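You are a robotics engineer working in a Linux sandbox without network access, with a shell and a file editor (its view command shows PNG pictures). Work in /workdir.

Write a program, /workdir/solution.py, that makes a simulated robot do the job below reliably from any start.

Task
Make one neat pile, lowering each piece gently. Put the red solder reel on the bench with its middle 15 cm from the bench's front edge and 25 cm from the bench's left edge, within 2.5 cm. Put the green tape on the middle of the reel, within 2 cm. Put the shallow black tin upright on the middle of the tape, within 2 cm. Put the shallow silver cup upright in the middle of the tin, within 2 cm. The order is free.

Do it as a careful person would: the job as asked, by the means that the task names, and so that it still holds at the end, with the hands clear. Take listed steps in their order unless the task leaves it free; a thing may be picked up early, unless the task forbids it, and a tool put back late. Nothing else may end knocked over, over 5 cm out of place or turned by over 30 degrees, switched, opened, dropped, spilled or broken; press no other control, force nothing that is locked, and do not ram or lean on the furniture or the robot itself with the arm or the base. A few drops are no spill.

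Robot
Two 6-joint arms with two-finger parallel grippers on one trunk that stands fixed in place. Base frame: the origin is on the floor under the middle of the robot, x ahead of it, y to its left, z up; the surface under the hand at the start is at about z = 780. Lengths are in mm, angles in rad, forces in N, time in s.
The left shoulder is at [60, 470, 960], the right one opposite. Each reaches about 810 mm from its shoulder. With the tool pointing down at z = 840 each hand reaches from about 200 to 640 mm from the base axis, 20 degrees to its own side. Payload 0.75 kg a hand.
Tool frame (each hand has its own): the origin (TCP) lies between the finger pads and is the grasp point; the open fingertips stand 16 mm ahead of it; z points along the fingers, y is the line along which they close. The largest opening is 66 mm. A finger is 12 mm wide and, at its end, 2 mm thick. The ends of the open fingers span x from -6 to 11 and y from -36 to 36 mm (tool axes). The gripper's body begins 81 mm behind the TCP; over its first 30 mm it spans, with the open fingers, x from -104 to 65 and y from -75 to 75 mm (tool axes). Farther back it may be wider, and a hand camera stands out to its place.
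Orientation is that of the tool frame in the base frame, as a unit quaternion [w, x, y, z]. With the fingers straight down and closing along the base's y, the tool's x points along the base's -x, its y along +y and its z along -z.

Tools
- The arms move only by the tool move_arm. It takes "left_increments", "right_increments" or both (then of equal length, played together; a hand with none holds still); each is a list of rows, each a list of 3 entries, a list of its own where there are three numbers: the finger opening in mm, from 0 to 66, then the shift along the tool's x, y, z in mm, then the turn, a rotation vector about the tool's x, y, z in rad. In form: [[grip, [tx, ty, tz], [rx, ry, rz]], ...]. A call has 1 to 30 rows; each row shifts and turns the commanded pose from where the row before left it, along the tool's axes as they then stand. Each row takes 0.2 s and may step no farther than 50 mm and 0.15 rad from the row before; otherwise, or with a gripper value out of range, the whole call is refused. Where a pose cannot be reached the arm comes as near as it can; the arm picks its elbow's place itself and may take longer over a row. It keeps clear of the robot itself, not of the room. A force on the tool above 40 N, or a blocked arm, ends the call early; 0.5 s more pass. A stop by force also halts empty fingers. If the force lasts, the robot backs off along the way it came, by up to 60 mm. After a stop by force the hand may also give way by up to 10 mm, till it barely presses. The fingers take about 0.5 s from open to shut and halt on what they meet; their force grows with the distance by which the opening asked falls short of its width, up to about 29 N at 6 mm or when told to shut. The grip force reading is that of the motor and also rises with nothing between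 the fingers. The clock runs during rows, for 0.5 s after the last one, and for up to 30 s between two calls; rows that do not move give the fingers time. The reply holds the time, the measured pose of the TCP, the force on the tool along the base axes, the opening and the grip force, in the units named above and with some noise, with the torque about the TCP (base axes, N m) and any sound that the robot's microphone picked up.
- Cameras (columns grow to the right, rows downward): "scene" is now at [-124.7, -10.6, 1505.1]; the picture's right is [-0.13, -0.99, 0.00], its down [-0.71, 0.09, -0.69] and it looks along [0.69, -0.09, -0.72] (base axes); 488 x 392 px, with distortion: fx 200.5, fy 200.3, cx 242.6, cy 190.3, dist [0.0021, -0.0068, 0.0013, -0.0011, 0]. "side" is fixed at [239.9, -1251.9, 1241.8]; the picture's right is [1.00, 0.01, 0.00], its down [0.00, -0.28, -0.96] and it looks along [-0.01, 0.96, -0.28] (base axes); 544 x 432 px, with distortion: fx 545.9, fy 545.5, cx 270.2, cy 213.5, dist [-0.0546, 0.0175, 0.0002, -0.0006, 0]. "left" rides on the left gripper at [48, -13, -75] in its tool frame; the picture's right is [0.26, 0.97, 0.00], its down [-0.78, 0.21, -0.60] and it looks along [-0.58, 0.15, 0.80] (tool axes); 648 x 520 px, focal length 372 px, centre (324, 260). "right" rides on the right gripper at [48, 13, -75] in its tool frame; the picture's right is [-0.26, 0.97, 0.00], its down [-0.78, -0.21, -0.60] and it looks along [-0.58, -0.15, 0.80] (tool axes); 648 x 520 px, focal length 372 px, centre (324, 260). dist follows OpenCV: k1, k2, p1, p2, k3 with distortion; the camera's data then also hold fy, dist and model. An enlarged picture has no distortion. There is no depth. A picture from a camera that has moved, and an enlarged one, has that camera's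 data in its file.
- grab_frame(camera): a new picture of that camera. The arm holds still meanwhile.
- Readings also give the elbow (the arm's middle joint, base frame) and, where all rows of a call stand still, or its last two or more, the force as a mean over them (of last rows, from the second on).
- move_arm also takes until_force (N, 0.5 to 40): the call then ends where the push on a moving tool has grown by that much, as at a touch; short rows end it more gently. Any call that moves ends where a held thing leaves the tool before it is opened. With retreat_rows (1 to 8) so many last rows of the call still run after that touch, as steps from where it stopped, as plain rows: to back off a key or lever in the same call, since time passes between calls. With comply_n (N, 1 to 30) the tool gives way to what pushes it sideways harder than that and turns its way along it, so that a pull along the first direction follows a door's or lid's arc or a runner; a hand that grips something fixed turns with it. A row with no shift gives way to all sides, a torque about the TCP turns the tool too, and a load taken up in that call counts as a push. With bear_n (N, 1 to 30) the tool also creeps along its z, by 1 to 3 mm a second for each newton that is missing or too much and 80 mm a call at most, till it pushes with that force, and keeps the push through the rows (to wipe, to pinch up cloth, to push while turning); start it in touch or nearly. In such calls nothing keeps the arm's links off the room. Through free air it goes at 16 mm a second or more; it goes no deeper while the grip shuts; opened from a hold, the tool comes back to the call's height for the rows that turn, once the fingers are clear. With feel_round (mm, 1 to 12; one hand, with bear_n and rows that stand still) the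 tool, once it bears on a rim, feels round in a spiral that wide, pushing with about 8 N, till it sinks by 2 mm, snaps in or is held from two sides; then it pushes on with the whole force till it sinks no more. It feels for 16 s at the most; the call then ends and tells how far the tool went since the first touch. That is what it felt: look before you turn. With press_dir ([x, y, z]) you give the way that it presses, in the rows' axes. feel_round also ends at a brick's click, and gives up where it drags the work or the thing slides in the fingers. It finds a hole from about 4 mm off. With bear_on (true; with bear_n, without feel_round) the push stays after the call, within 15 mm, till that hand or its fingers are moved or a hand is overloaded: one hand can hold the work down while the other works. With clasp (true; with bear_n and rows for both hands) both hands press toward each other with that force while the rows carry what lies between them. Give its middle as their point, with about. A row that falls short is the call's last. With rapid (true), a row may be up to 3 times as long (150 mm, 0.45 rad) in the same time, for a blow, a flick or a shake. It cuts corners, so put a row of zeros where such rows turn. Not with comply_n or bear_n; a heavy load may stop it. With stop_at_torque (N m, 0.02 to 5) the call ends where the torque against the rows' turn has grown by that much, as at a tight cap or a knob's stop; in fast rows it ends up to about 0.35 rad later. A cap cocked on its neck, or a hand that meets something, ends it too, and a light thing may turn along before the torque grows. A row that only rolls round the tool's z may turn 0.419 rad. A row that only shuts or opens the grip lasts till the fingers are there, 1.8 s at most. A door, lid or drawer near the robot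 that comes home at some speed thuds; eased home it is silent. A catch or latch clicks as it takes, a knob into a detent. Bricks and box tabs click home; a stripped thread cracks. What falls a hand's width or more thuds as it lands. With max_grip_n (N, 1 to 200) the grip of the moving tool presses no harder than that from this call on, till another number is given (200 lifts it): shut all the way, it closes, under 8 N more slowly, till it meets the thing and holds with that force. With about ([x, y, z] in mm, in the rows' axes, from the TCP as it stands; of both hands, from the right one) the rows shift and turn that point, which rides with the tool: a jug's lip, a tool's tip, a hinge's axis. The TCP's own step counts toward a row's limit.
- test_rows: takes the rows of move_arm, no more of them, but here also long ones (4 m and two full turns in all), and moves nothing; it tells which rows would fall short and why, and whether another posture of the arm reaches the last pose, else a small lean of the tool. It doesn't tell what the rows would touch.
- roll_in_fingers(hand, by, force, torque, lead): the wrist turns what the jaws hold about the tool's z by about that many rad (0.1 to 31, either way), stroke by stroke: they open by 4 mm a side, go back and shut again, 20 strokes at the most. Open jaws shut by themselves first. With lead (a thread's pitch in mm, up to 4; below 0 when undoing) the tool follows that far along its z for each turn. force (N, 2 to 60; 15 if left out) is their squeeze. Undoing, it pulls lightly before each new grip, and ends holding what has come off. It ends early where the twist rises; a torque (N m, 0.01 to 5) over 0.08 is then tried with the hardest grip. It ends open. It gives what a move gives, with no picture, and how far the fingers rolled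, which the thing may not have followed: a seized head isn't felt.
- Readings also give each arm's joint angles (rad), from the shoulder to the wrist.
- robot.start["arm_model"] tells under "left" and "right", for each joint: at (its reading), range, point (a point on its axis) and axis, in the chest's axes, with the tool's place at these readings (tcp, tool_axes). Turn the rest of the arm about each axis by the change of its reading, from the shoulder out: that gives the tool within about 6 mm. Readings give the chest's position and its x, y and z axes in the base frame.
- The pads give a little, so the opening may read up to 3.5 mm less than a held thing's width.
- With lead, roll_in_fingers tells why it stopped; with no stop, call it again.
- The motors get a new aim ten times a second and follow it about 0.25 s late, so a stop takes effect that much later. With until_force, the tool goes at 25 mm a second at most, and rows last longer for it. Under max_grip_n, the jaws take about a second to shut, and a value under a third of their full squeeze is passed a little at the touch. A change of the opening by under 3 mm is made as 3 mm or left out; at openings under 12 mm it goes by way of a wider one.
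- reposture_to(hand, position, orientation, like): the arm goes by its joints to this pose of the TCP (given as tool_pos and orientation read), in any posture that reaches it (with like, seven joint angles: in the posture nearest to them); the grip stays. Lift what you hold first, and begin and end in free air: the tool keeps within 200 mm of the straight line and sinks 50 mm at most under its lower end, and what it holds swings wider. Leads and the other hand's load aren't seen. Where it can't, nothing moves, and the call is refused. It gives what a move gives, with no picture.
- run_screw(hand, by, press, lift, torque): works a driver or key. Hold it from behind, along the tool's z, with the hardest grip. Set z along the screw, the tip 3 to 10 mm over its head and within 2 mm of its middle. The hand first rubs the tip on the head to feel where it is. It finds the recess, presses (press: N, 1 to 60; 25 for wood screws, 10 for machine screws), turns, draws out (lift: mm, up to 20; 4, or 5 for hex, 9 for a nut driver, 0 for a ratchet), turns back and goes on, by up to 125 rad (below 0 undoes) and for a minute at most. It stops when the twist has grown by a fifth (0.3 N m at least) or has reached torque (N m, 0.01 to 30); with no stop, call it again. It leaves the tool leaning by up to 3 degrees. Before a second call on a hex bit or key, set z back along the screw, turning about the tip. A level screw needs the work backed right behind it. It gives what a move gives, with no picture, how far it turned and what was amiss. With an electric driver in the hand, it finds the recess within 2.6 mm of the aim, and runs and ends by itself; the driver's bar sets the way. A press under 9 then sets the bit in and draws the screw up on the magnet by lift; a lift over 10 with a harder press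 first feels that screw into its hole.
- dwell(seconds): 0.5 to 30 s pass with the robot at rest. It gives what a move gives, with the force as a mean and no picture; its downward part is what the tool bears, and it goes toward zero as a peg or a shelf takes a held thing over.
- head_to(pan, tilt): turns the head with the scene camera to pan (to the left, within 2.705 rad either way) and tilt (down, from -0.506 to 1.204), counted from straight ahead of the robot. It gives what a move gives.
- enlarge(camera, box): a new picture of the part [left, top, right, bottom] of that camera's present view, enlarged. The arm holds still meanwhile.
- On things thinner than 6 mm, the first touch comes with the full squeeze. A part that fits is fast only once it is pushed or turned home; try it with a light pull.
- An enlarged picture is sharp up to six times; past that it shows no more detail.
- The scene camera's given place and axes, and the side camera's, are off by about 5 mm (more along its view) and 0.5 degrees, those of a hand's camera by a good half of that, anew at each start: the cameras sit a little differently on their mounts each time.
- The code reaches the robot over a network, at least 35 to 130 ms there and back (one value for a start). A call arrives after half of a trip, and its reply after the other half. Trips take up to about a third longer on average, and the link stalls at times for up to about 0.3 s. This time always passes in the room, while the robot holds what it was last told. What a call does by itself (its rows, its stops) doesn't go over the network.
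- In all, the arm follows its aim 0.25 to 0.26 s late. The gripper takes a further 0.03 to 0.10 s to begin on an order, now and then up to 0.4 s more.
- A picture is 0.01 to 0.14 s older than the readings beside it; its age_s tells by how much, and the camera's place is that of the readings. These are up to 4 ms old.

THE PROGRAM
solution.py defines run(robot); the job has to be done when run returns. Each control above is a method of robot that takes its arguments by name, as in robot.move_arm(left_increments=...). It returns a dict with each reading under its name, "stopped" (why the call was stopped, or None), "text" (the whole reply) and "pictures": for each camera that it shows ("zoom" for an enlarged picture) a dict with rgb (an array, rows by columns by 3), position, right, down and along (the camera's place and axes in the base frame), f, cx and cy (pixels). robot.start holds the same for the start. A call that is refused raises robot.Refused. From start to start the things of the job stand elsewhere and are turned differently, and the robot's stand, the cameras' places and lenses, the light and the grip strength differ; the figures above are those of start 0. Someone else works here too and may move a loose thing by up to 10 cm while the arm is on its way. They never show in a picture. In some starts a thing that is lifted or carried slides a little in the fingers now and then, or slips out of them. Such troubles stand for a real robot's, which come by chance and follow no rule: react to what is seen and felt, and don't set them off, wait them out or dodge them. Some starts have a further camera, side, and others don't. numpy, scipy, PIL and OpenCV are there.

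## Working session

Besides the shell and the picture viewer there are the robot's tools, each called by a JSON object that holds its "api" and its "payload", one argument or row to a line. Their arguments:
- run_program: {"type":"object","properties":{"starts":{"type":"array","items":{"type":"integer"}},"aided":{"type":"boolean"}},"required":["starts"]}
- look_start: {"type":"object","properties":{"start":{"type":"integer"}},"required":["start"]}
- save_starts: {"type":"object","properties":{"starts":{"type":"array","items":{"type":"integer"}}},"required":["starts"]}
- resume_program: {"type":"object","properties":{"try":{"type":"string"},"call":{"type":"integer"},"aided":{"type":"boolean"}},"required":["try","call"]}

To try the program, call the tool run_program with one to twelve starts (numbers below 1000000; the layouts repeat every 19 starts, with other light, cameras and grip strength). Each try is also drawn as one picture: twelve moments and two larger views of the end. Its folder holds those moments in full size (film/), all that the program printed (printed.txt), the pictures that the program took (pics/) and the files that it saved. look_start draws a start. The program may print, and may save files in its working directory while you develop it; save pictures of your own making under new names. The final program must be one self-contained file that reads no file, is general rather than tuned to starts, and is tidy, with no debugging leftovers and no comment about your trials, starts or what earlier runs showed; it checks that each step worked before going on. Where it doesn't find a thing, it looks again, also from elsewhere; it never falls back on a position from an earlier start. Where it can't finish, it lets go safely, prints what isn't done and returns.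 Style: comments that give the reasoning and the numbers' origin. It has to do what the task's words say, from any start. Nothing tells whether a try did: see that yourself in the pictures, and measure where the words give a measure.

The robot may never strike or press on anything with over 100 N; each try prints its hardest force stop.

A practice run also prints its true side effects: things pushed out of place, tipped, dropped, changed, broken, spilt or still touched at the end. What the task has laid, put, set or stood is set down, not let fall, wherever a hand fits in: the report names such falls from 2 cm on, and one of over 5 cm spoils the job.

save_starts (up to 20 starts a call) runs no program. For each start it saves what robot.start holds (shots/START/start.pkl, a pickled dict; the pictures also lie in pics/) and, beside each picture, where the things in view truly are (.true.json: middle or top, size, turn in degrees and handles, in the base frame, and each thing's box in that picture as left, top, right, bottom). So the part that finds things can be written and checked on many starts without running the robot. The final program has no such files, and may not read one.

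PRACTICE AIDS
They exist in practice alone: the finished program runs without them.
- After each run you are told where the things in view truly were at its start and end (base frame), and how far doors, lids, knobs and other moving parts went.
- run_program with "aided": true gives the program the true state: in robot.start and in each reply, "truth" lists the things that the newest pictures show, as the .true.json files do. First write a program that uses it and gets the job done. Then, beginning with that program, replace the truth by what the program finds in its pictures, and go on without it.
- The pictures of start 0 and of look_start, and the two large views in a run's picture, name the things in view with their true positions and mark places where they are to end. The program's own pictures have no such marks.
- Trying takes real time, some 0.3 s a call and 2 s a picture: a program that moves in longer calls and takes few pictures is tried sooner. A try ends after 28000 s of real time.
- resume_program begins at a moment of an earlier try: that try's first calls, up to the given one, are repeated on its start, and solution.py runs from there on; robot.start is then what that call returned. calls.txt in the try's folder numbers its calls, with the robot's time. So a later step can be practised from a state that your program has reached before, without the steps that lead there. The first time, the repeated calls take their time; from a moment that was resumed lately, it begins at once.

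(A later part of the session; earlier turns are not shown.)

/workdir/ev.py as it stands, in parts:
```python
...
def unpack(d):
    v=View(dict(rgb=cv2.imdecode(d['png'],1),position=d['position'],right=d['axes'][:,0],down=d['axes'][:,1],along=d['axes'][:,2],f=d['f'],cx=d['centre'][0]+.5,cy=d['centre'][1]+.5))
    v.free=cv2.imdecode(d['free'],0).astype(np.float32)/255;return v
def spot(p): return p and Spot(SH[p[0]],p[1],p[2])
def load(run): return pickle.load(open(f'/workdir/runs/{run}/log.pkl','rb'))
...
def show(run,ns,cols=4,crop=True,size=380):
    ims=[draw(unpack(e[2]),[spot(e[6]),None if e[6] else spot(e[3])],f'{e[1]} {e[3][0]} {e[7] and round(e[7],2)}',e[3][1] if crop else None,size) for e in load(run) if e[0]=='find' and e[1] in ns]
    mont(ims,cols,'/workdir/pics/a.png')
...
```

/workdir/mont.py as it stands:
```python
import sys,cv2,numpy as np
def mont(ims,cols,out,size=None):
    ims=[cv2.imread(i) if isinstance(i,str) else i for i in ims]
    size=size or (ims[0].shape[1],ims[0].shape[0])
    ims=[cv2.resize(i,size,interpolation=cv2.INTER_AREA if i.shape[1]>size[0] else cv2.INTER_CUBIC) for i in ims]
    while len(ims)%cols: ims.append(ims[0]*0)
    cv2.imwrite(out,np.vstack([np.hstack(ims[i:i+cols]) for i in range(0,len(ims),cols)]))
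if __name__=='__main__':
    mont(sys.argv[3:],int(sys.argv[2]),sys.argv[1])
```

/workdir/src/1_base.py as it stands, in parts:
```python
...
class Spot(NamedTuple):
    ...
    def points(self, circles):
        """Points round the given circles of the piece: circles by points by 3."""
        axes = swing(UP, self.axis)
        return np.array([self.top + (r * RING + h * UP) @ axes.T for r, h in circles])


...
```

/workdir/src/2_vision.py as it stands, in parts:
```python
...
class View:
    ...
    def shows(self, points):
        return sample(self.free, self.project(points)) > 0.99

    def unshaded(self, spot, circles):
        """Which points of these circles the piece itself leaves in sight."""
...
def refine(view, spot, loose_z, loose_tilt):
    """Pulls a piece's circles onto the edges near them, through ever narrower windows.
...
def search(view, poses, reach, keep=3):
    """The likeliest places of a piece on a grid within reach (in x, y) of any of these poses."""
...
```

{"api": "run_program", "payload": {
  "starts": [38,39,41,42,44,45],
  "aided": true
}}

```text
start 38: the program ran to its end; ended at 1247 s after 619 calls; force stops 0; side effects: none; picture: runs/014_start38/film.png
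truly, at the start (base frame, mm): reel of solder wire middle [356.0, 24.0, 794.0], turned 8.0 degrees; bench front strip top [315.0, -600.0, 780.0], turned -90.0 degrees; insulating tape middle [244.0, 44.0, 789.0], turned -100.0 degrees; black parts tin middle [340.0, -335.0, 791.0], turned -73.0 degrees; tip cleaner cup middle [238.0, -255.0, 791.0], turned 58.0 degrees; sponge middle [460.0, 90.0, 796.0]; pliers middle [497.0, -339.0, 788.0], turned -106.0 degrees; dusting brush middle [487.0, -110.0, 788.0], turned -89.0 degrees; green penlight cell middle [490.0, -520.0, 787.0], turned -66.0 degrees; flux brush middle [585.0, -350.0, 788.0], turned -77.0 degrees; white penlight cell middle [498.0, -582.0, 787.0], turned -138.0 degrees; desk fan vanes middle [728.0, -400.0, 1045.0], turned to 0.0 degrees (shut 0.0, open 180.0); cross screwdriver middle [575.0, -565.0, 795.0], turned -107.0 degrees; mug middle [625.0, 105.0, 827.0], turned 110.0 degrees; blown glass fuse middle [620.0, -50.0, 783.0], turned -50.0 degrees; glass fuse middle [616.0, -100.0, 783.0], turned -70.0 degrees
truly, at the end (base frame, mm): reel of solder wire middle [356.0, -70.0, 794.0], turned 2.0 degrees; bench front strip top [315.0, -600.0, 780.0], turned -90.0 degrees; insulating tape middle [346.0, -77.0, 817.0], turned -71.0 degrees; black parts tin middle [347.0, -78.0, 838.0], turned -46.0 degrees; tip cleaner cup middle [370.0, -79.0, 860.0], turned 82.0 degrees; green penlight cell middle [490.0, -520.0, 787.0], turned -66.0 degrees; white penlight cell middle [498.0, -582.0, 787.0], turned -138.0 degrees; pliers middle [497.0, -339.0, 788.0], turned -106.0 degrees; cross screwdriver middle [575.0, -565.0, 795.0], turned -107.0 degrees; sponge middle [460.0, 90.0, 796.0];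 flux brush middle [585.0, -350.0, 788.0], turned -77.0 degrees; desk fan vanes middle [728.0, -400.0, 1045.0], turned to 0.0 degrees (shut 0.0, open 180.0); green timing board middle [530.0, -760.0, 785.0], turned -90.0 degrees; desk fan speed dial middle [700.0, -400.0, 827.0], turned to 0.0 degrees (shut 0.0, open 120.0); mug middle [625.0, 105.0, 827.0], turned 110.0 degrees
truly, parts that move: desk fan vanes turns from 0 (shut) to 180 (open) degrees: 0 at the start, 0 to 0 on the way, 0 at the end; desk fan speed dial turns from 0 (shut) to 120 (open) degrees: 0 at the start, 0 to 0 on the way, 0 at the end; top drawer chest drawer slides from 0 (shut) to 315 (open) mm: 0 at the start, 0 to 0 on the way, 0 at the end; second drawer chest drawer slides from 0 (shut) to 315 (open) mm: 0 at the start, 0 to 0 on the way, 0 at the end
Starting over with the cup: the cup has slipped.
Starting over with the cup: the cup is not where it was seen.
Looking again: the reel is nowhere in sight.
Looking again: the reel is nowhere in sight.
Looking again: the reel is nowhere in sight.
Looking again: the reel is nowhere in sight.
Looking again: the reel is nowhere in sight.
Looking again: the reel is nowhere in sight.
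Looking again: the reel is nowhere in sight.
Looking again: the reel is nowhere in sight.
Looking again: the reel is nowhere in sight.
Looking again: the reel is nowhere in sight.
Looking again: the reel is nowhere in sight.
Looking again: the reel is nowhere in sight.
Starting over with the reel: the reel is not where it was seen.
Looking again: the reel is nowhere in sight.
Looking again: the reel is nowhere in sight.
Looking again: the reel is nowhere in sight.
Looking again: the reel is nowhere in sight.
Looking again: the reel is nowhere in sight.
Not done: the reel, the tape, the tin, the cup.

start 39: the program ran to its end; ended at 953 s after 564 calls; force stops 0; side effects: parts tin tipped; picture: runs/014_start39/film.png
truly, at the start (base frame, mm): reel of solder wire middle [402.0, 79.0, 794.0], turned -113.0 degrees; bench front strip top [365.0, -550.0, 780.0], turned -90.0 degrees; insulating tape middle [282.0, 75.0, 789.0], turned -11.0 degrees; black parts tin middle [387.0, -193.0, 791.0], turned 90.0 degrees; tip cleaner cup middle [280.0, -41.0, 791.0], turned -66.0 degrees; sponge middle [510.0, 140.0, 796.0]; dusting brush middle [537.0, -60.0, 788.0], turned -89.0 degrees; pliers middle [547.0, -289.0, 788.0], turned -106.0 degrees
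truly, at the end (base frame, mm): reel of solder wire middle [398.0, -48.0, 794.0], turned -121.0 degrees; bench front strip top [365.0, -550.0, 780.0], turned -90.0 degrees; insulating tape middle [396.0, -36.0, 817.0], turned -75.0 degrees; black parts tin middle [386.0, 13.0, 815.0], turned 103.0 degrees; tip cleaner cup middle [298.0, -8.0, 791.0], turned -67.0 degrees; green penlight cell middle [540.0, -470.0, 787.0], turned -66.0 degrees; white penlight cell middle [548.0, -532.0, 787.0], turned -138.0 degrees; sponge middle [510.0, 140.0, 796.0]; pliers middle [547.0, -289.0, 788.0], turned -106.0 degrees; cross screwdriver middle [625.0, -515.0, 795.0], turned -107.0 degrees; green timing board middle [580.0, -710.0, 785.0], turned -90.0 degrees; flux brush middle [635.0, -300.0, 788.0], turned -77.0 degrees; mug middle [675.0, 155.0, 827.0], turned 110.0 degrees
truly, parts that move: top drawer chest drawer slides from 0 (shut) to 315 (open) mm: 0 at the start, 0 to 0 on the way, 0 at the end; second drawer chest drawer slides from 0 (shut) to 315 (open) mm: 0 at the start, 0 to 0 on the way, 0 at the end
Starting over with the tin: the tin has slipped.
Starting over with the tin: the right hand is held back.
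Starting over with the tin: the right hand is held back.
Starting over with the tin: the tin is not where it was seen.
Starting over with the tin: the tin is not where it was seen.
Starting over with the tin: the tin is not where it was seen.
Starting over with the tin: the tin is not where it was seen.
Starting over with the tin: the tin is not where it was seen.
Starting over with the tin: the tin is not where it was seen.
Starting over with the tin: the tin is not where it was seen.
Starting over with the tin: the right hand is held back.
Starting over with the tin: the right hand is held back.
Starting over with the tin: the right hand is held back.
Starting over with the tin: the tin is not where it was seen.
Starting over with the tin: the tin is not where it was seen.
Starting over with the tin: the tin is not where it was seen.
Starting over with the tin: the right hand is held back.
Starting over with the tin: the tin is not where it was seen.
Starting over with the tin: the right hand is held back.
Starting over with the tin: the tin is not where it was seen.
Starting over with the tin: the tin is not where it was seen.
Not done: the tin, the cup.

start 41: the program ran to its end; ended at 340 s after 223 calls; force stops 0; side effects: none; picture: runs/014_start41/film.png
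truly, at the start (base frame, mm): reel of solder wire middle [427.0, 60.0, 794.0], turned -90.0 degrees; bench front strip top [365.0, -550.0, 780.0], turned -90.0 degrees; insulating tape middle [297.0, 94.0, 789.0], turned 147.0 degrees; black parts tin middle [439.0, -221.0, 791.0], turned 10.0 degrees; tip cleaner cup middle [337.0, -264.0, 791.0], turned 3.0 degrees; pliers middle [547.0, -289.0, 788.0], turned -106.0 degrees; green penlight cell middle [540.0, -470.0, 787.0], turned -66.0 degrees; sponge middle [510.0, 140.0, 796.0]; flux brush middle [635.0, -300.0, 788.0], turned -77.0 degrees; white penlight cell middle [548.0, -532.0, 787.0], turned -138.0 degrees; cross screwdriver middle [625.0, -515.0, 795.0], turned -107.0 degrees; dusting brush middle [537.0, -60.0, 788.0], turned -89.0 degrees; desk fan vanes middle [778.0, -350.0, 1045.0], turned to 0.0 degrees (shut 0.0, open 180.0); block battery middle [685.0, -165.0, 804.0], turned -55.0 degrees; desk fan speed dial middle [750.0, -350.0, 827.0], turned to 0.0 degrees (shut 0.0, open 120.0); mug middle [675.0, 155.0, 827.0], turned 110.0 degrees
truly, at the end (base frame, mm): reel of solder wire middle [400.0, -41.0, 794.0], turned -98.0 degrees; bench front strip top [365.0, -550.0, 780.0], turned -90.0 degrees; insulating tape middle [396.0, -28.0, 817.0], turned 154.0 degrees; black parts tin middle [395.0, -26.0, 838.0], turned 26.0 degrees; tip cleaner cup middle [395.0, -24.0, 842.0], turned 13.0 degrees; green penlight cell middle [540.0, -470.0, 787.0], turned -66.0 degrees; white penlight cell middle [548.0, -532.0, 787.0], turned -138.0 degrees; sponge middle [510.0, 140.0, 796.0]; pliers middle [547.0, -289.0, 788.0], turned -106.0 degrees; cross screwdriver middle [625.0, -515.0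, 795.0], turned -107.0 degrees; green timing board middle [580.0, -710.0, 785.0], turned -90.0 degrees; flux brush middle [635.0, -300.0, 788.0], turned -77.0 degrees; mug middle [675.0, 155.0, 827.0], turned 110.0 degrees
truly, parts that move: desk fan vanes turns from 0 (shut) to 180 (open) degrees: 0 at the start, 0 to 0 on the way, 0 at the end; desk fan speed dial turns from 0 (shut) to 120 (open) degrees: 0 at the start, 0 to 0 on the way, 0 at the end; top drawer chest drawer slides from 0 (shut) to 315 (open) mm: 0 at the start, 0 to 0 on the way, 0 at the end
Starting over with the tape: the tape has slipped.
The pile stands at its place.

start 42: the program ran to its end; ended at 291 s after 190 calls; force stops 0; side effects: none; picture: runs/014_start42/film.png
truly, at the start (base frame, mm): reel of solder wire middle [377.0, 60.0, 794.0], turned -90.0 degrees; bench front strip top [315.0, -550.0, 780.0], turned -90.0 degrees; insulating tape middle [273.0, 115.0, 789.0], turned 52.0 degrees; black parts tin middle [370.0, -207.0, 791.0], turned 22.0 degrees; tip cleaner cup middle [265.0, -102.0, 791.0], turned 92.0 degrees; pliers middle [497.0, -289.0, 788.0], turned -106.0 degrees; dusting brush middle [487.0, -60.0, 788.0], turned -89.0 degrees; flux brush middle [585.0, -300.0, 788.0], turned -77.0 degrees; block battery middle [635.0, -165.0, 804.0], turned -55.0 degrees; ceramic fuse middle [612.0, -100.0, 783.0], turned -90.0 degrees; sponge middle [460.0, 140.0, 796.0]; green penlight cell middle [490.0, -470.0, 787.0], turned -66.0 degrees; glass fuse middle [616.0, -50.0, 783.0], turned -70.0 degrees; big black capacitor middle [652.0, -94.0, 791.0], turned -70.0 degrees; dark blue capacitor middle [642.0, -56.0, 788.0], turned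 25.0 degrees; blown glass fuse middle [620.0, 0.0, 783.0], turned -50.0 degrees
truly, at the end (base frame, mm): reel of solder wire middle [355.0, -42.0, 794.0], turned -98.0 degrees; bench front strip top [315.0, -550.0, 780.0], turned -90.0 degrees; insulating tape middle [350.0, -31.0, 817.0], turned 30.0 degrees; black parts tin middle [361.0, -29.0, 838.0], turned 32.0 degrees; tip cleaner cup middle [361.0, -30.0, 842.0], turned 108.0 degrees; green penlight cell middle [490.0, -470.0, 787.0], turned -66.0 degrees; white penlight cell middle [498.0, -532.0, 787.0], turned -138.0 degrees; sponge middle [460.0, 140.0, 796.0]; cross screwdriver middle [575.0, -515.0, 795.0], turned -107.0 degrees; pliers middle [497.0, -289.0, 788.0], turned -106.0 degrees; green timing board middle [530.0, -710.0, 785.0], turned -90.0 degrees; flux brush middle [585.0, -300.0, 788.0], turned -77.0 degrees; mug middle [625.0, 155.0, 827.0], turned 110.0 degrees; desk fan vanes middle [728.0, -350.0, 1045.0], turned to 0.0 degrees (shut 0.0, open 180.0); desk fan speed dial middle [700.0, -350.0, 827.0], turned to 0.0 degrees (shut 0.0, open 120.0); cement resistor middle [500.0, -820.0, 784.0], turned -20.0 degrees
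truly, parts that move: desk fan vanes turns from 0 (shut) to 180 (open) degrees: 0 at the start, 0 to 0 on the way, 0 at the end; desk fan speed dial turns from 0 (shut) to 120 (open) degrees: 0 at the start, 0 to 0 on the way, 0 at the end
Starting over with the tin: the tin has slipped.
Starting over with the tin: the tape is not where it was seen.
Starting over with the cup: the cup has slipped.
The pile stands at its place.

start 44: the program ran to its end; ended at 438 s after 313 calls; force stops 0; side effects: none; picture: runs/014_start44/film.png
truly, at the start (base frame, mm): reel of solder wire middle [399.0, 52.0, 794.0], turned 107.0 degrees; bench front strip top [365.0, -550.0, 780.0], turned -90.0 degrees; insulating tape middle [294.0, 102.0, 789.0], turned -10.0 degrees; black parts tin middle [448.0, -173.0, 791.0], turned -84.0 degrees; tip cleaner cup middle [315.0, -189.0, 791.0], turned 1.0 degrees; pliers middle [547.0, -289.0, 788.0], turned -106.0 degrees; sponge middle [510.0, 140.0, 796.0]; dusting brush middle [537.0, -60.0, 788.0], turned -89.0 degrees; flux brush middle [635.0, -300.0, 788.0], turned -77.0 degrees; block battery middle [685.0, -165.0, 804.0], turned -55.0 degrees; green penlight cell middle [540.0, -470.0, 787.0], turned -66.0 degrees; ceramic fuse middle [662.0, -100.0, 783.0], turned -90.0 degrees; glass fuse middle [666.0, -50.0, 783.0], turned -70.0 degrees; mug middle [675.0, 155.0, 827.0], turned 110.0 degrees; big black capacitor middle [702.0, -94.0, 791.0], turned -70.0 degrees; dark blue capacitor middle [692.0, -56.0, 788.0], turned 25.0 degrees
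truly, at the end (base frame, mm): reel of solder wire middle [388.0, -22.0, 794.0], turned 101.0 degrees; bench front strip top [365.0, -550.0, 780.0], turned -90.0 degrees; insulating tape middle [397.0, -29.0, 817.0], turned -23.0 degrees; black parts tin middle [395.0, -26.0, 838.0], turned -73.0 degrees; tip cleaner cup middle [395.0, -24.0, 842.0], turned 23.0 degrees; green penlight cell middle [540.0, -470.0, 787.0], turned -66.0 degrees; white penlight cell middle [548.0, -532.0, 787.0], turned -138.0 degrees; sponge middle [510.0, 140.0, 796.0]; pliers middle [547.0, -289.0, 788.0], turned -106.0 degrees; cross screwdriver middle [625.0, -515.0, 795.0], turned -107.0 degrees; green timing board middle [580.0, -710.0, 785.0], turned -90.0 degrees; flux brush middle [635.0, -300.0, 788.0], turned -77.0 degrees; mug middle [675.0, 155.0, 827.0], turned 110.0 degrees
truly, parts that move: top drawer chest drawer slides from 0 (shut) to 315 (open) mm: 0 at the start, 0 to 0 on the way, 0 at the end; second drawer chest drawer slides from 0 (shut) to 315 (open) mm: 0 at the start, 0 to 0 on the way, 0 at the end
Starting over with the tape: the tape has slid too far in the fingers.
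Starting over with the tape: the tape is not where it was seen.
Starting over with the cup: injected.
The pile stands at its place.

start 45: the program ran to its end; ended at 518 s after 1317 calls; force stops 0; side effects: parts tin tipped; tip cleaner tipped; tape tipped; picture: runs/014_start45/film.png
truly, at the start (base frame, mm): reel of solder wire middle [377.0, 10.0, 794.0], turned -90.0 degrees; bench front strip top [315.0, -600.0, 780.0], turned -90.0 degrees; insulating tape middle [266.0, 43.0, 789.0], turned 123.0 degrees; black parts tin middle [313.0, -265.0, 791.0], turned 163.0 degrees; tip cleaner cup middle [243.0, -136.0, 791.0], turned -178.0 degrees; sponge middle [460.0, 90.0, 796.0]; pliers middle [497.0, -339.0, 788.0], turned -106.0 degrees; dusting brush middle [487.0, -110.0, 788.0], turned -89.0 degrees; flux brush middle [585.0, -350.0, 788.0], turned -77.0 degrees; block battery middle [635.0, -215.0, 804.0], turned -55.0 degrees; ceramic fuse middle [612.0, -150.0, 783.0], turned -90.0 degrees; mug middle [625.0, 105.0, 827.0], turned 110.0 degrees; desk fan vanes middle [728.0, -400.0, 1045.0], turned to 0.0 degrees (shut 0.0, open 180.0); glass fuse middle [616.0, -100.0, 783.0], turned -70.0 degrees; blown glass fuse middle [620.0, -50.0, 783.0], turned -50.0 degrees; green penlight cell middle [490.0, -520.0, 787.0], turned -66.0 degrees
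truly, at the end (base frame, mm): reel of solder wire middle [360.0, -91.0, 794.0], turned -96.0 degrees; bench front strip top [315.0, -600.0, 780.0], turned -90.0 degrees; insulating tape middle [349.0, -46.0, 809.0], turned 110.0 degrees; black parts tin middle [350.0, -11.0, 809.0], turned 168.0 degrees; tip cleaner cup middle [332.0, -120.0, 807.0], turned -147.0 degrees; bridge rectifier middle [763.0, -105.0, 1013.0], turned 152.0 degrees; white pin header middle [767.0, -4.0, 1013.0], turned 124.0 degrees; two-twenty ohm resistor middle [768.0, -91.0, 869.0], turned -168.0 degrees; yellow film capacitor middle [764.0, -187.0, 942.0], turned 134.0 degrees; second third small parts cabinet drawer middle [813.0, -99.0, 955.0], slid to 0.0 (shut 0.0, open 125.0); top third small parts cabinet drawer middle [813.0, -99.0, 1028.0], slid to 0.0 (shut 0.0, open 125.0); second second small parts cabinet drawer middle [813.0, -2.0, 955.0], slid to 0.0 (shut 0.0, open 125.0); top second small parts cabinet drawer middle [813.0, -2.0, 1028.0], slid to 0.0 (shut 0.0, open 125.0); third third small parts cabinet drawer middle [813.0, -99.0, 882.0], slid to 0.0 (shut 0.0, open 125.0); dark blue capacitor middle [642.0, -106.0, 788.0], turned 25.0 degrees; small blue capacitor middle [657.0, -75.0, 786.0], turned -30.0 degrees
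truly, parts that move: desk fan vanes turns from 0 (shut) to 180 (open) degrees: 0 at the start, 0 to 0 on the way, 0 at the end; desk fan speed dial turns from 0 (shut) to 120 (open) degrees: 0 at the start, 0 to 0 on the way, 0 at the end; top left small parts cabinet drawer slides from 0 (shut) to 125 (open) mm: 0 at the start, 0 to 0 on the way, 0 at the end; top second small parts cabinet drawer slides from 0 (shut) to 125 (open) mm: 0 at the start, 0 to 0 on the way, 0 at the end; second left small parts cabinet drawer slides from 0 (shut) to 125 (open) mm: 0 at the start, 0 to 0 on the way, 0 at the end; second second small parts cabinet drawer slides from 0 (shut) to 125 (open) mm: 0 at the start, 0 to 0 on the way, 0 at the end; top third small parts cabinet drawer slides from 0 (shut) to 125 (open) mm: 0 at the start, 0 to 0 on the way, 0 at the end; third left small parts cabinet drawer slides from 0 (shut) to 125 (open) mm: 0 at the start, 0 to 0 on the way, 0 at the end
Starting over with the reel: the reel has slipped.
Starting over with the cup: the cup has slipped.
Starting over with the cup: the right hand is held back.
Starting over with the cup: the cup is not where it was seen.
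Looking again: no hand can reach the cup.
Looking again: no hand can reach the cup.
Looking again: no hand can reach the cup.
Looking again: no hand can reach the cup.
Looking again: no hand can reach the cup.
Looking again: no hand can reach the cup.
Looking again: no hand can reach the cup.
Looking again: no hand can reach the cup.
Looking again: no hand can reach the cup.
Looking again: no hand can reach the cup.
Looking again: no hand can reach the cup.
Looking again: no hand can reach the cup.
Looking again: no hand can reach the cup.
Looking again: no hand can reach the cup.
Looking again: no hand can reach the cup.
Looking again: no hand can reach the cup.
Not done: the tape, the tin, the cup.
```

View /workdir/runs/014_start38/film.png

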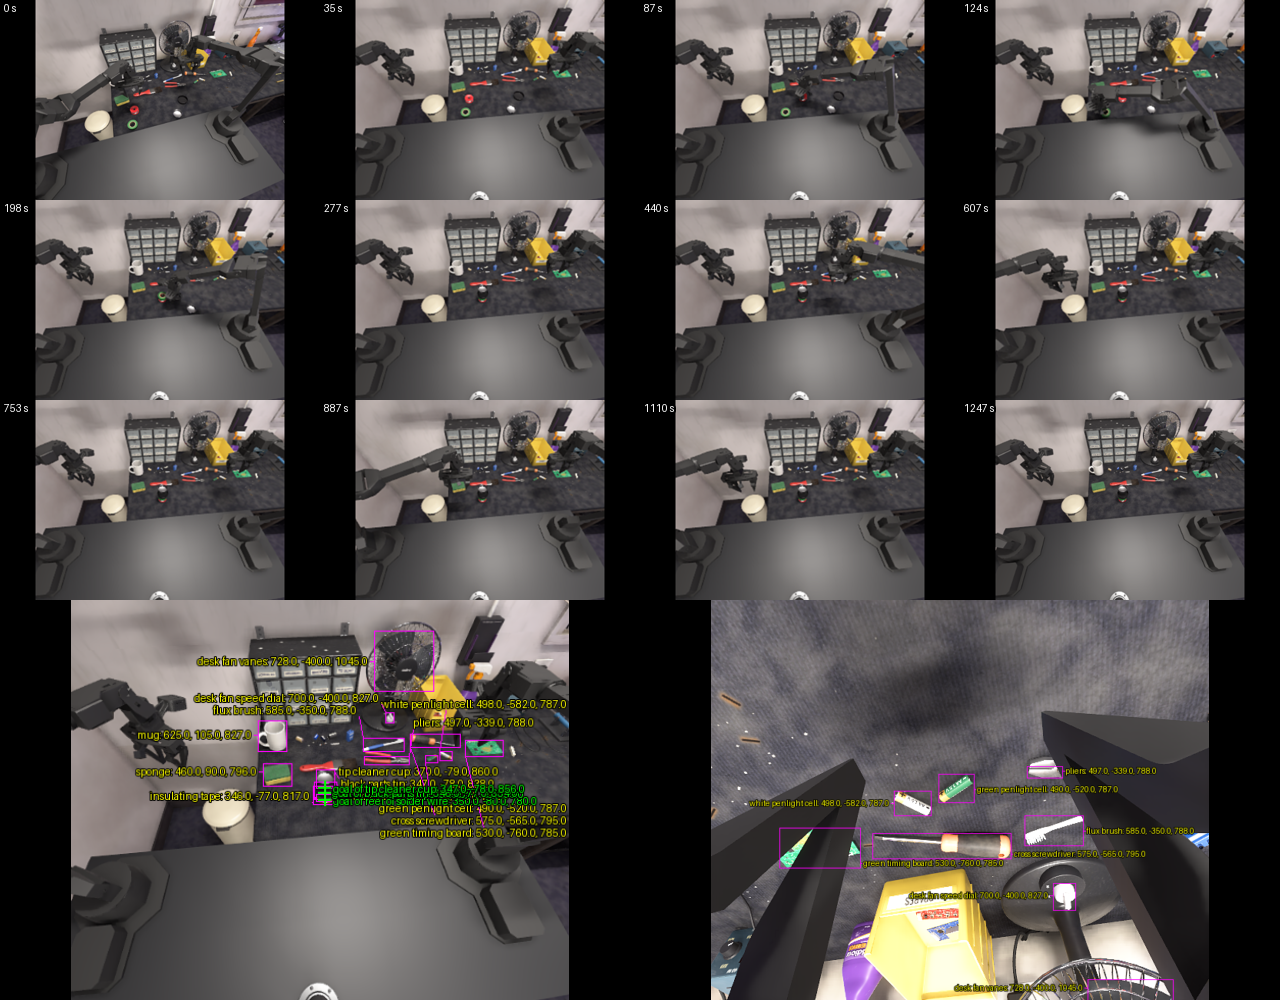

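```bash
cd /workdir && awk '/FAULT/{p=1} p' runs/014_start38/notes.txt | grep -v settle | cut -c1-200 | head -34; echo; awk '/FAULT/{p=1} p' runs/014_start39/notes.txt | grep -v settle | cut -c1-200 | head -30; echo;  awk '/FAULT \(.cup/{p=1} p' runs/014_start45/notes.txt | grep -v settle | cut -c1-250 | head -30
```

```text
[183|268s] !! FAULT ('cup', 2, (25, 0, 0)) [{'centre': [356.0, -70.0, 794.0], 'tilt': 0, 'foot_top_z': [780.0, 808.0]}, {'centre': [346.0, -77.0, 817.0], 'tilt': 0, 'foot_top_z': [808.0, 827.0]}, {'ce
[184|268s] SETBACK the cup has slipped true [370. -79. 849.]
[190|277s] survey reel [357.  -79.7 808. ] dz 3 tilt 0.5 fit 0.8 on None true [346.  -77.7 780. ]
[190|277s] survey tape [356.1 -78.9 827. ] dz 0 tilt 0.1 fit 0.79 on reel true [346. -77. 808.]
[190|277s] survey tin [359.3 -81.7 849. ] dz -2 tilt 3.3 fit 0.55 on tape true [347. -78. 827.]
[190|277s] survey cup [439.7 -90.  802. ] dz 79 tilt 1.1 fit 0.75 on None true [370. -79. 849.]
[192|277s] MOVE cup right swivel -0.4 lean 0.0 side -1 cost 8.45 rank 0 to [359.3 -81.7 830.5]
[194|284s]   sight tin [25.7  9.9 -8.1] tilt 1.3 fit 0.66
[196|286s]   sight tin [ -3.9 -10.4   8.2] tilt 1.7 fit 0.6
[198|289s] SETBACK the cup is not where it was seen true [370. -79. 849.]
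[211|298s] survey tin [442.7 -87.3 801.9] dz 22 tilt 6.4 fit 0.47 on None true [347. -78. 827.]
[226|402s] SETBACK the reel is nowhere in sight
[233|402s] survey tin [439.7 -89.  802. ] dz -13 tilt 2.0 fit 0.66 on None true [347. -78. 827.]
[248|448s] SETBACK the reel is nowhere in sight
[256|448s] survey tin [439.7 -88.9 802. ] dz -13 tilt 2.0 fit 0.65 on None true [347. -78. 827.]
[271|493s] SETBACK the reel is nowhere in sight
[277|493s] survey tin [439.8 -88.9 802. ] dz -13 tilt 2.0 fit 0.65 on None true [347. -78. 827.]
[292|538s] SETBACK the reel is nowhere in sight
[301|538s] survey tin [439.7 -88.9 802. ] dz -13 tilt 1.9 fit 0.65 on None true [347. -78. 827.]
[316|583s] SETBACK the reel is nowhere in sight
[324|583s] survey tin [439.7 -89.  802. ] dz -13 tilt 1.9 fit 0.65 on None true [347. -78. 827.]
[339|629s] SETBACK the reel is nowhere in sight
[347|629s] survey tin [439.7 -88.9 802. ] dz -13 tilt 2.0 fit 0.65 on None true [347. -78. 827.]
[362|676s] SETBACK the reel is nowhere in sight
[370|676s] survey tin [439.7 -88.9 802. ] dz -13 tilt 1.9 fit 0.66 on None true [347. -78. 827.]
[385|724s] SETBACK the reel is nowhere in sight
[393|724s] survey tin [439.7 -88.9 802. ] dz -13 tilt 2.0 fit 0.65 on None true [347. -78. 827.]
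[408|772s] SETBACK the reel is nowhere in sight
[417|772s] survey tin [439.7 -89.  802. ] dz -13 tilt 2.0 fit 0.66 on None true [347. -78. 827.]
[432|821s] SETBACK the reel is nowhere in sight
[440|821s] survey tin [439.7 -89.  802. ] dz -13 tilt 2.0 fit 0.66 on None true [347. -78. 827.]
[455|868s] SETBACK the reel is nowhere in sight
[462|868s] survey tin [439.8 -89.  802. ] dz -13 tilt 1.9 fit 0.66 on None true [347. -78. 827.]
[477|916s] SETBACK the reel is nowhere in sight

[138|214s] !! FAULT ('tin', 2, (0, 35, 0)) [{'centre': [398.0, -48.0, 794.0], 'tilt': 0, 'foot_top_z': [780.0, 808.0]}, {'centre': [396.0, -36.0, 817.0], 'tilt': 0, 'foot_top_z': [808.0, 827.0]}, {'ce
[139|214s] SETBACK the tin has slipped true [386.  13. 776.]
[150|223s] survey reel [385.7 -47.2 808. ] dz 0 tilt 0.1 fit 0.84 on None true [397.  -35.4 780. ]
[150|223s] survey cup [270.7 -52.1 802. ] dz -2 tilt 0.4 fit 0.63 on None true [280. -41. 780.]
[150|223s] survey tape [385.9 -46.9 827. ] dz 0 tilt 0.7 fit 0.78 on reel true [396. -36. 808.]
[160|264s] MOVE tin right swivel 0.4 lean 0.0 side 1 cost 31.6 rank 0 to [385.9 -46.9 827. ]
[162|271s]   sight tape [13.2  6.7  1.8] tilt 0.3 fit 0.84
[164|274s]   sight tape [-0.7 -2.4 -0.4] tilt 0.0 fit 0.86
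[166|277s]   sight tin [-1.7 -1.6 -7.8] tilt 5.6 fit 0.57
[168|280s]   sight tin [-1.7  2.1 10.9] tilt 3.4 fit 0.56
[170|282s]   sight tin [ 0.1 -1.3  2. ] tilt 0.8 fit 0.63
[172|286s] SETBACK the right hand is held back true [386.  13. 776.]
[180|298s] survey tin [285.4 -42.2 782.1] dz 0 tilt 15.0 fit 0.58 on None true [386.  13. 776.]
[180|298s] survey reel [385.8 -46.9 808. ] dz 0 tilt 0.1 fit 0.77 on None true [397.  -35.4 780. ]
[180|298s] survey cup [281.8 -50.2 786.4] dz 13 tilt 0.6 fit 0.65 on tin true [282. -38. 780.]
[180|298s] survey tape [385.8 -46.7 827. ] dz 0 tilt 0.6 fit 0.78 on reel true [396. -36. 808.]
[181|298s] MOVE tin right swivel 0.0 lean 0.0 side -1 cost 31.39 rank 0 to [385.8 -46.7 827. ]
[183|306s]   sight tape [14.  11.8  4.1] tilt 3.3 fit 0.86
[185|309s]   sight tape [ 2.6  0.5 -1.2] tilt 0.6 fit 0.85
[187|311s]   sight tin [ 4.1  0.5 -9.7] tilt 5.6 fit 0.61
[189|314s]   sight tin [ 9.4  1.4 10.6] tilt 2.4 fit 0.61
[192|317s]   sight tin [-1.8  0.3  3.6] tilt 0.2 fit 0.59
[198|326s] SETBACK the right hand is held back true [386.  13. 776.]
[206|337s] survey tin [285.4 -42.2 782.1] dz 0 tilt 15.0 fit 0.58 on None true [386.  13. 776.]
[206|337s] survey reel [385.9 -46.9 808. ] dz 0 tilt 0.2 fit 0.77 on None true [397.  -35.4 780. ]
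[206|337s] survey cup [283.1 -47.4 786.4] dz 9 tilt 1.0 fit 0.63 on tin true [283. -35. 780.]
[206|337s] survey tape [385.9 -46.7 827. ] dz 0 tilt 0.7 fit 0.78 on reel true [396. -36. 808.]
[207|337s] MOVE tin right swivel 0.8 lean 0.0 side -1 cost 32.34 rank 0 to [385.9 -46.7 827. ]
[209|346s]   sight tape [16.4  5.5  2.6] tilt 1.9 fit 0.86
[211|348s]   sight tape [ 2.8  0.9 -0.2] tilt 0.4 fit 0.84

[217|312s] !! FAULT ('cup', 2, (0, -40, 0)) [{'centre': [360.0, -92.0, 794.0], 'tilt': 0, 'foot_top_z': [780.0, 808.0]}, {'centre': [353.0, -80.0, 817.0], 'tilt': 0, 'foot_top_z': [808.0, 827.0]}, {'centre': [350.0, -76.0, 838.0], 'tilt': 0, 'foot_to
[218|312s] SETBACK the cup has slipped true [ 340. -118.  837.]
[228|321s] survey reel [362.8 -82.8 808. ] dz 4 tilt 0.5 fit 0.86 on None true [353.8 -80.  780. ]
[228|321s] survey tape [352.5 -40.8 820.8] dz 0 tilt 47.0 fit 0.89 on None true [349. -46. 777.]
[228|321s] survey tin [354.7  -6.4 821.1] dz 0 tilt 37.4 fit 0.66 on None true [350. -11. 770.]
[228|321s] survey cup [ 333.3 -127.2  820.2] dz 0 tilt 42.6 fit 0.73 on None true [ 332. -120.  772.]
[229|321s] MOVE cup right swivel -1.2 lean 0.0 side -1 cost -0.74 rank 0 to [ 283.4 -181.3  780. ]
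[231|362s]   sight cup [ -4.9   6.4 -12.3] tilt 41.6 fit 0.67
[233|364s]   sight cup [-0.6 -2.2 -2. ] tilt 42.9 fit 0.71
[238|369s]   sight cup [-2.2  0.2 -1.2] tilt 42.9 fit 0.73
[241|373s] SETBACK the right hand is held back true [ 332. -120.  772.]
[248|380s] survey reel [363.  -82.9 808. ] dz 4 tilt 0.4 fit 0.83 on None true [353.8 -80.  780. ]
[248|380s] survey tape [352.1 -40.8 821.5] dz 0 tilt 46.9 fit 0.88 on None true [349. -46. 777.]
[248|380s] survey tin [355.   -6.5 820.9] dz 0 tilt 37.3 fit 0.64 on None true [350. -11. 770.]
[248|380s] survey cup [ 334.  -127.4  819.3] dz 0 tilt 42.4 fit 0.74 on None true [ 332. -120.  772.]
[250|380s] MOVE cup right swivel -0.8 lean 0.0 side -1 cost -0.07 rank 0 to [ 283.4 -181.3  780. ]
[252|386s] SETBACK the cup is not where it was seen true [ 332. -120.  772.]
[260|399s] survey reel [362.9 -82.9 808. ] dz 5 tilt 0.3 fit 0.82 on None true [353.8 -80.  780. ]
[260|399s] survey tape [351.9 -40.8 821.9] dz 0 tilt 46.8 fit 0.87 on None true [349. -46. 777.]
[260|399s] survey tin [355.8  -6.5 819.9] dz 0 tilt 37.3 fit 0.64 on None true [350. -11. 770.]
[260|399s] survey cup [ 334.3 -127.5  818.9] dz 0 tilt 42.4 fit 0.73 on None true [ 332. -120.  772.]
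[321|399s] SETBACK no hand can reach the cup
[326|408s] survey reel [362.9 -82.9 808. ] dz 4 tilt 0.5 fit 0.83 on None true [353.8 -80.  780. ]
[326|408s] survey tape [351.9 -40.8 821.8] dz 0 tilt 47.0 fit 0.88 on None true [349. -46. 777.]
[326|408s] survey tin [355.8  -6.5 819.8] dz 0 tilt 37.2 fit 0.65 on None true [350. -11. 770.]
[326|408s] survey cup [ 334.  -127.4  819.3] dz 0 tilt 42.5 fit 0.75 on None true [ 332. -120.  772.]
[387|408s] SETBACK no hand can reach the cup
[392|415s] survey reel [363.  -82.8 808. ] dz 4 tilt 0.5 fit 0.81 on None true [353.8 -80.  780. ]
[392|415s] survey tape [351.8 -40.8 821.9] dz 0 tilt 47.1 fit 0.88 on None true [349. -46. 777.]
[392|415s] survey tin [355.6  -6.5 820.2] dz 0 tilt 37.2 fit 0.67 on None true [350. -11. 770.]
```

```bash
cd /workdir && python3 - <<'EOF'
import glob,re,collections,numpy as np
D=collections.defaultdict(list);F=collections.defaultdict(list)
for f in glob.glob('runs/*/notes.txt'):
    if f[5:8] not in ('008','009','011','013'): continue
    for l in open(f):
        m=re.search(r'survey (\w+) .* dz (\S+) tilt (\S+) fit (\S+) on (\w+)',l)
        if m: D[m[1],m[5]].append(int(m[2]));F[m[1],m[5]].append(float(m[4]))
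for k,v in sorted(D.items()): print(k,len(v),'dz',np.percentile(v,[0,5,50,95,100]),'fit',np.percentile(F[k],[0,5,50]))
EOF
cat ev.py | head -30
```

```text
('cup', 'None') 141 dz [-4. -3.  1.  7. 10.] fit [0.69 0.7  0.74]
('cup', 'tin') 24 dz [-2.   -2.    3.    8.85 10.  ] fit [0.69   0.6915 0.735 ]
('reel', 'None') 165 dz [-3.  -2.   1.   9.8 14. ] fit [0.67 0.79 0.88]
('tape', 'None') 88 dz [-3.   -2.3   4.    9.65 13.  ] fit [0.87 0.88 0.92]
('tape', 'reel') 77 dz [-3.  -0.2  0.   7.   9. ] fit [0.61  0.708 0.93 ]
('tin', 'None') 112 dz [-6.   -4.45 -1.    5.    7.  ] fit [0.72 0.73 0.76]
('tin', 'tape') 53 dz [-11.  -8.  -3.   5.   6.] fit [0.51 0.53 0.68]
import pickle,sys,glob,time
exec(''.join(l for f in sorted(glob.glob('/workdir/src/*.py')) for l in open(f) if '#DEV' not in l))
from mont import mont
np.set_printoptions(suppress=True,linewidth=200,precision=1)
SH={s.name:s for s in PILE}
def unpack(d):
    v=View(dict(rgb=cv2.imdecode(d['png'],1),position=d['position'],right=d['axes'][:,0],down=d['axes'][:,1],along=d['axes'][:,2],f=d['f'],cx=d['centre'][0]+.5,cy=d['centre'][1]+.5))
    v.free=cv2.imdecode(d['free'],0).astype(np.float32)/255;return v
def spot(p): return p and Spot(SH[p[0]],p[1],p[2])
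def load(run): return pickle.load(open(f'/workdir/runs/{run}/log.pkl','rb'))
def draw(v,spots,label='',crop=None,size=420):
    im=(255*(v.rgb[...,::-1]/255)**.7).astype(np.uint8).copy()
    c,_=cv2.findContours((v.free>0).astype(np.uint8),cv2.RETR_LIST,cv2.CHAIN_APPROX_NONE);cv2.drawContours(im,c,-1,(255,120,0),1)
    if crop is None: m=np.array(im.shape[1::-1])/2;h=m[0]
    else: m=v.project(crop);h=70*v.scale(crop)
    z=size/(2*h);A=np.array([[z,0,size/2-z*m[0]],[0,z,size/2-z*m[1]]]);im=cv2.warpAffine(im,A,(size,size),flags=cv2.INTER_CUBIC)
    for s,col in zip(spots,((0,255,255),(255,0,255),(0,255,0))):
        if s is None: continue
        P=s.points(s.shape.edges);ok=v.unshaded(s,s.shape.edges)&v.shows(P)
        for p in v.project(P[:,::2][ok[:,::2]]): cv2.circle(im,tuple(np.round((A[:,:2]@p+A[:,2])*8).astype(int)),7,col,-1,cv2.LINE_AA,3)
    cv2.putText(im,label,(4,16),0,.5,(255,255,255),2);cv2.putText(im,label,(4,16),0,.5,(0,0,0),1)
    return im
def show(run,ns,cols=4,crop=True,size=380):
    ims=[draw(unpack(e[2]),[spot(e[6]),None if e[6] else spot(e[3])],f'{e[1]} {e[3][0]} {e[7] and round(e[7],2)}',e[3][1] if crop else None,size) for e in load(run) if e[0]=='find' and e[1] in ns]
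    mont(ims,cols,'/workdir/pics/a.png')
if __name__=='__main__': show(sys.argv[1],[int(a) for a in sys.argv[2:] if a!='full'],crop='full' not in sys.argv)
```

```bash
cd /workdir && python3 - <<'EOF'
import glob,re,collections,numpy as np
D=collections.defaultdict(list)
for f in sorted(glob.glob('runs/*/notes.txt')):
    if f[5:8] not in ('008','009','011','013'): continue
    S=collections.defaultdict(dict)
    for l in open(f):
        m=re.search(r'\[(\d+)\|.*survey (\w+) \[(.*?)\] dz .* on (\w+) true \[(.*?)\]',l)
        if m: S[m[1]][m[2]]=(np.array(m[3].split(),float),m[4],np.array(m[5].split(),float))
    for s in S.values():
        for k,(p,u,t) in s.items():
            if u!='None': D[k,u,len([1 for v in s.values() if v[1]!='None'])].append((np.linalg.norm((p-s[u][0])[:2]),np.linalg.norm((t-s[u][2])[:2]),np.linalg.norm(((p-s[u][0])-(t-s[u][2]))[:2])))
for k,v in sorted(D.items()): print(k,len(v),'meas/true/err median',np.median(v,0).round(1),'max',np.max(v,0).round(1))
EOF
awk '/FAULT \(.tin/{p=1} p' runs/014_start42/notes.txt | grep -E "survey|MOVE|SETB" | cut -c1-150 | head -20
```

```text
('cup', 'tin', 3) 24 meas/true/err median [1.4 1.4 0.8] max [2.3 2.2 1.6]
('tape', 'reel', 1) 24 meas/true/err median [2.3 2.3 1.1] max [7.1 7.  1.7]
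('tape', 'reel', 2) 29 meas/true/err median [2.1 2.1 0.8] max [6.3 6.4 1.7]
('tape', 'reel', 3) 24 meas/true/err median [2.3 2.1 0.8] max [6.3 6.4 4.5]
('tin', 'tape', 2) 29 meas/true/err median [2.2 2.8 0.6] max [6.6 6.4 2.7]
('tin', 'tape', 3) 24 meas/true/err median [4.4 5.2 1.3] max [9.  9.  5.8]
[135|208s] SETBACK the tin has slipped true [359. -30. 827.]
[143|217s] survey reel [344.  -20.4 808. ] dz -1 tilt 0.3 fit 0.84 on None true [349.2 -30.8 780. ]
[143|217s] survey cup [261. -92. 802.] dz -2 tilt 0.5 fit 0.71 on None true [ 265. -102.  780.]
[143|217s] survey tape [345.3 -20.7 827. ] dz 0 tilt 0.1 fit 0.78 on reel true [350. -31. 808.]
[143|217s] survey tin [353.4 -20.4 849. ] dz -5 tilt 0.5 fit 0.7 on tape true [359. -30. 827.]
[144|217s] MOVE tin right swivel 0.0 lean 0.0 side -1 cost 7.5 rank 0 to [345.3 -20.7 827. ]
[146|226s] SETBACK the tape is not where it was seen true [359. -30. 827.]
[152|236s] survey reel [344.  -20.4 808. ] dz -1 tilt 0.3 fit 0.84 on None true [349.2 -30.8 780. ]
[152|236s] survey cup [261. -92. 802.] dz -2 tilt 0.5 fit 0.72 on None true [ 265. -102.  780.]
[152|236s] survey tape [345.6 -20.6 827. ] dz 0 tilt 0.1 fit 0.79 on reel true [350. -31. 808.]
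[152|236s] survey tin [353.6 -20.2 849. ] dz -4 tilt 0.4 fit 0.7 on tape true [359. -30. 827.]
[155|236s] MOVE cup right swivel -0.4 lean 0.0 side -1 cost 8.45 rank 1 to [353.6 -20.2 830.5]
[183|280s] SETBACK the cup has slipped true [361. -30. 831.]
[190|290s] survey reel [343.  -20.2 808. ] dz -2 tilt 2.3 fit 0.61 on None true [349.2 -30.8 780. ]
[190|290s] survey tape [358.2 -21.5 827. ] dz 0 tilt 0.1 fit 0.93 on reel true [350. -31. 808.]
[190|290s] survey tin [356.8 -18.8 849. ] dz -9 tilt 2.1 fit 0.56 on tape true [361. -29. 827.]
[190|290s] survey cup [356.1 -19.4 852.5] dz -4 tilt 0.5 fit 0.73 on tin true [361. -30. 831.]
```

```bash
cd /workdir && cat > t5.py <<'EOF'
from ev import *
L=load('014_start42')
for e in L:
    if e[0]=='find' and 186<=e[1]<=190 and e[3][0] in('tape','reel'):
        v=unpack(e[2]);s=spot(e[3]);print(e[1],e[3][0],s.top,e[4])
        for g in search(v,[s],e[4][0],3):
            r=refine(v,g,*e[4][1:]);n=(v.unshaded(r,r.shape.edges)&v.shows(r.points(r.shape.edges))).sum()
            print('   ',g.top,round(g.fit,2),'->',r.top,round(r.fit,2),n)
show('014_start42',range(186,191))
EOF
python3 t5.py
```

```text
190 tape [345.6 -20.6 827. ] (20, 5, 0.02)
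    [345.6 -20.6 827. ] 0.62 -> [345.6 -20.8 826.8] 0.87 93
    [334.6 -20.6 827. ] 0.55 -> [335.5 -20.3 824.4] 0.38 162
    [357.6 -21.6 827. ] 0.45 -> [358.  -21.5 827.2] 0.93 35
190 reel [344.  -20.4 808. ] (20, 5, 0.02)
    [343.  -20.4 808. ] 0.62 -> [344.5 -20.3 805.7] 0.61 112
    [348.  -24.4 808. ] 0.38 -> [347.9 -24.7 808.8] 0.32 97
```

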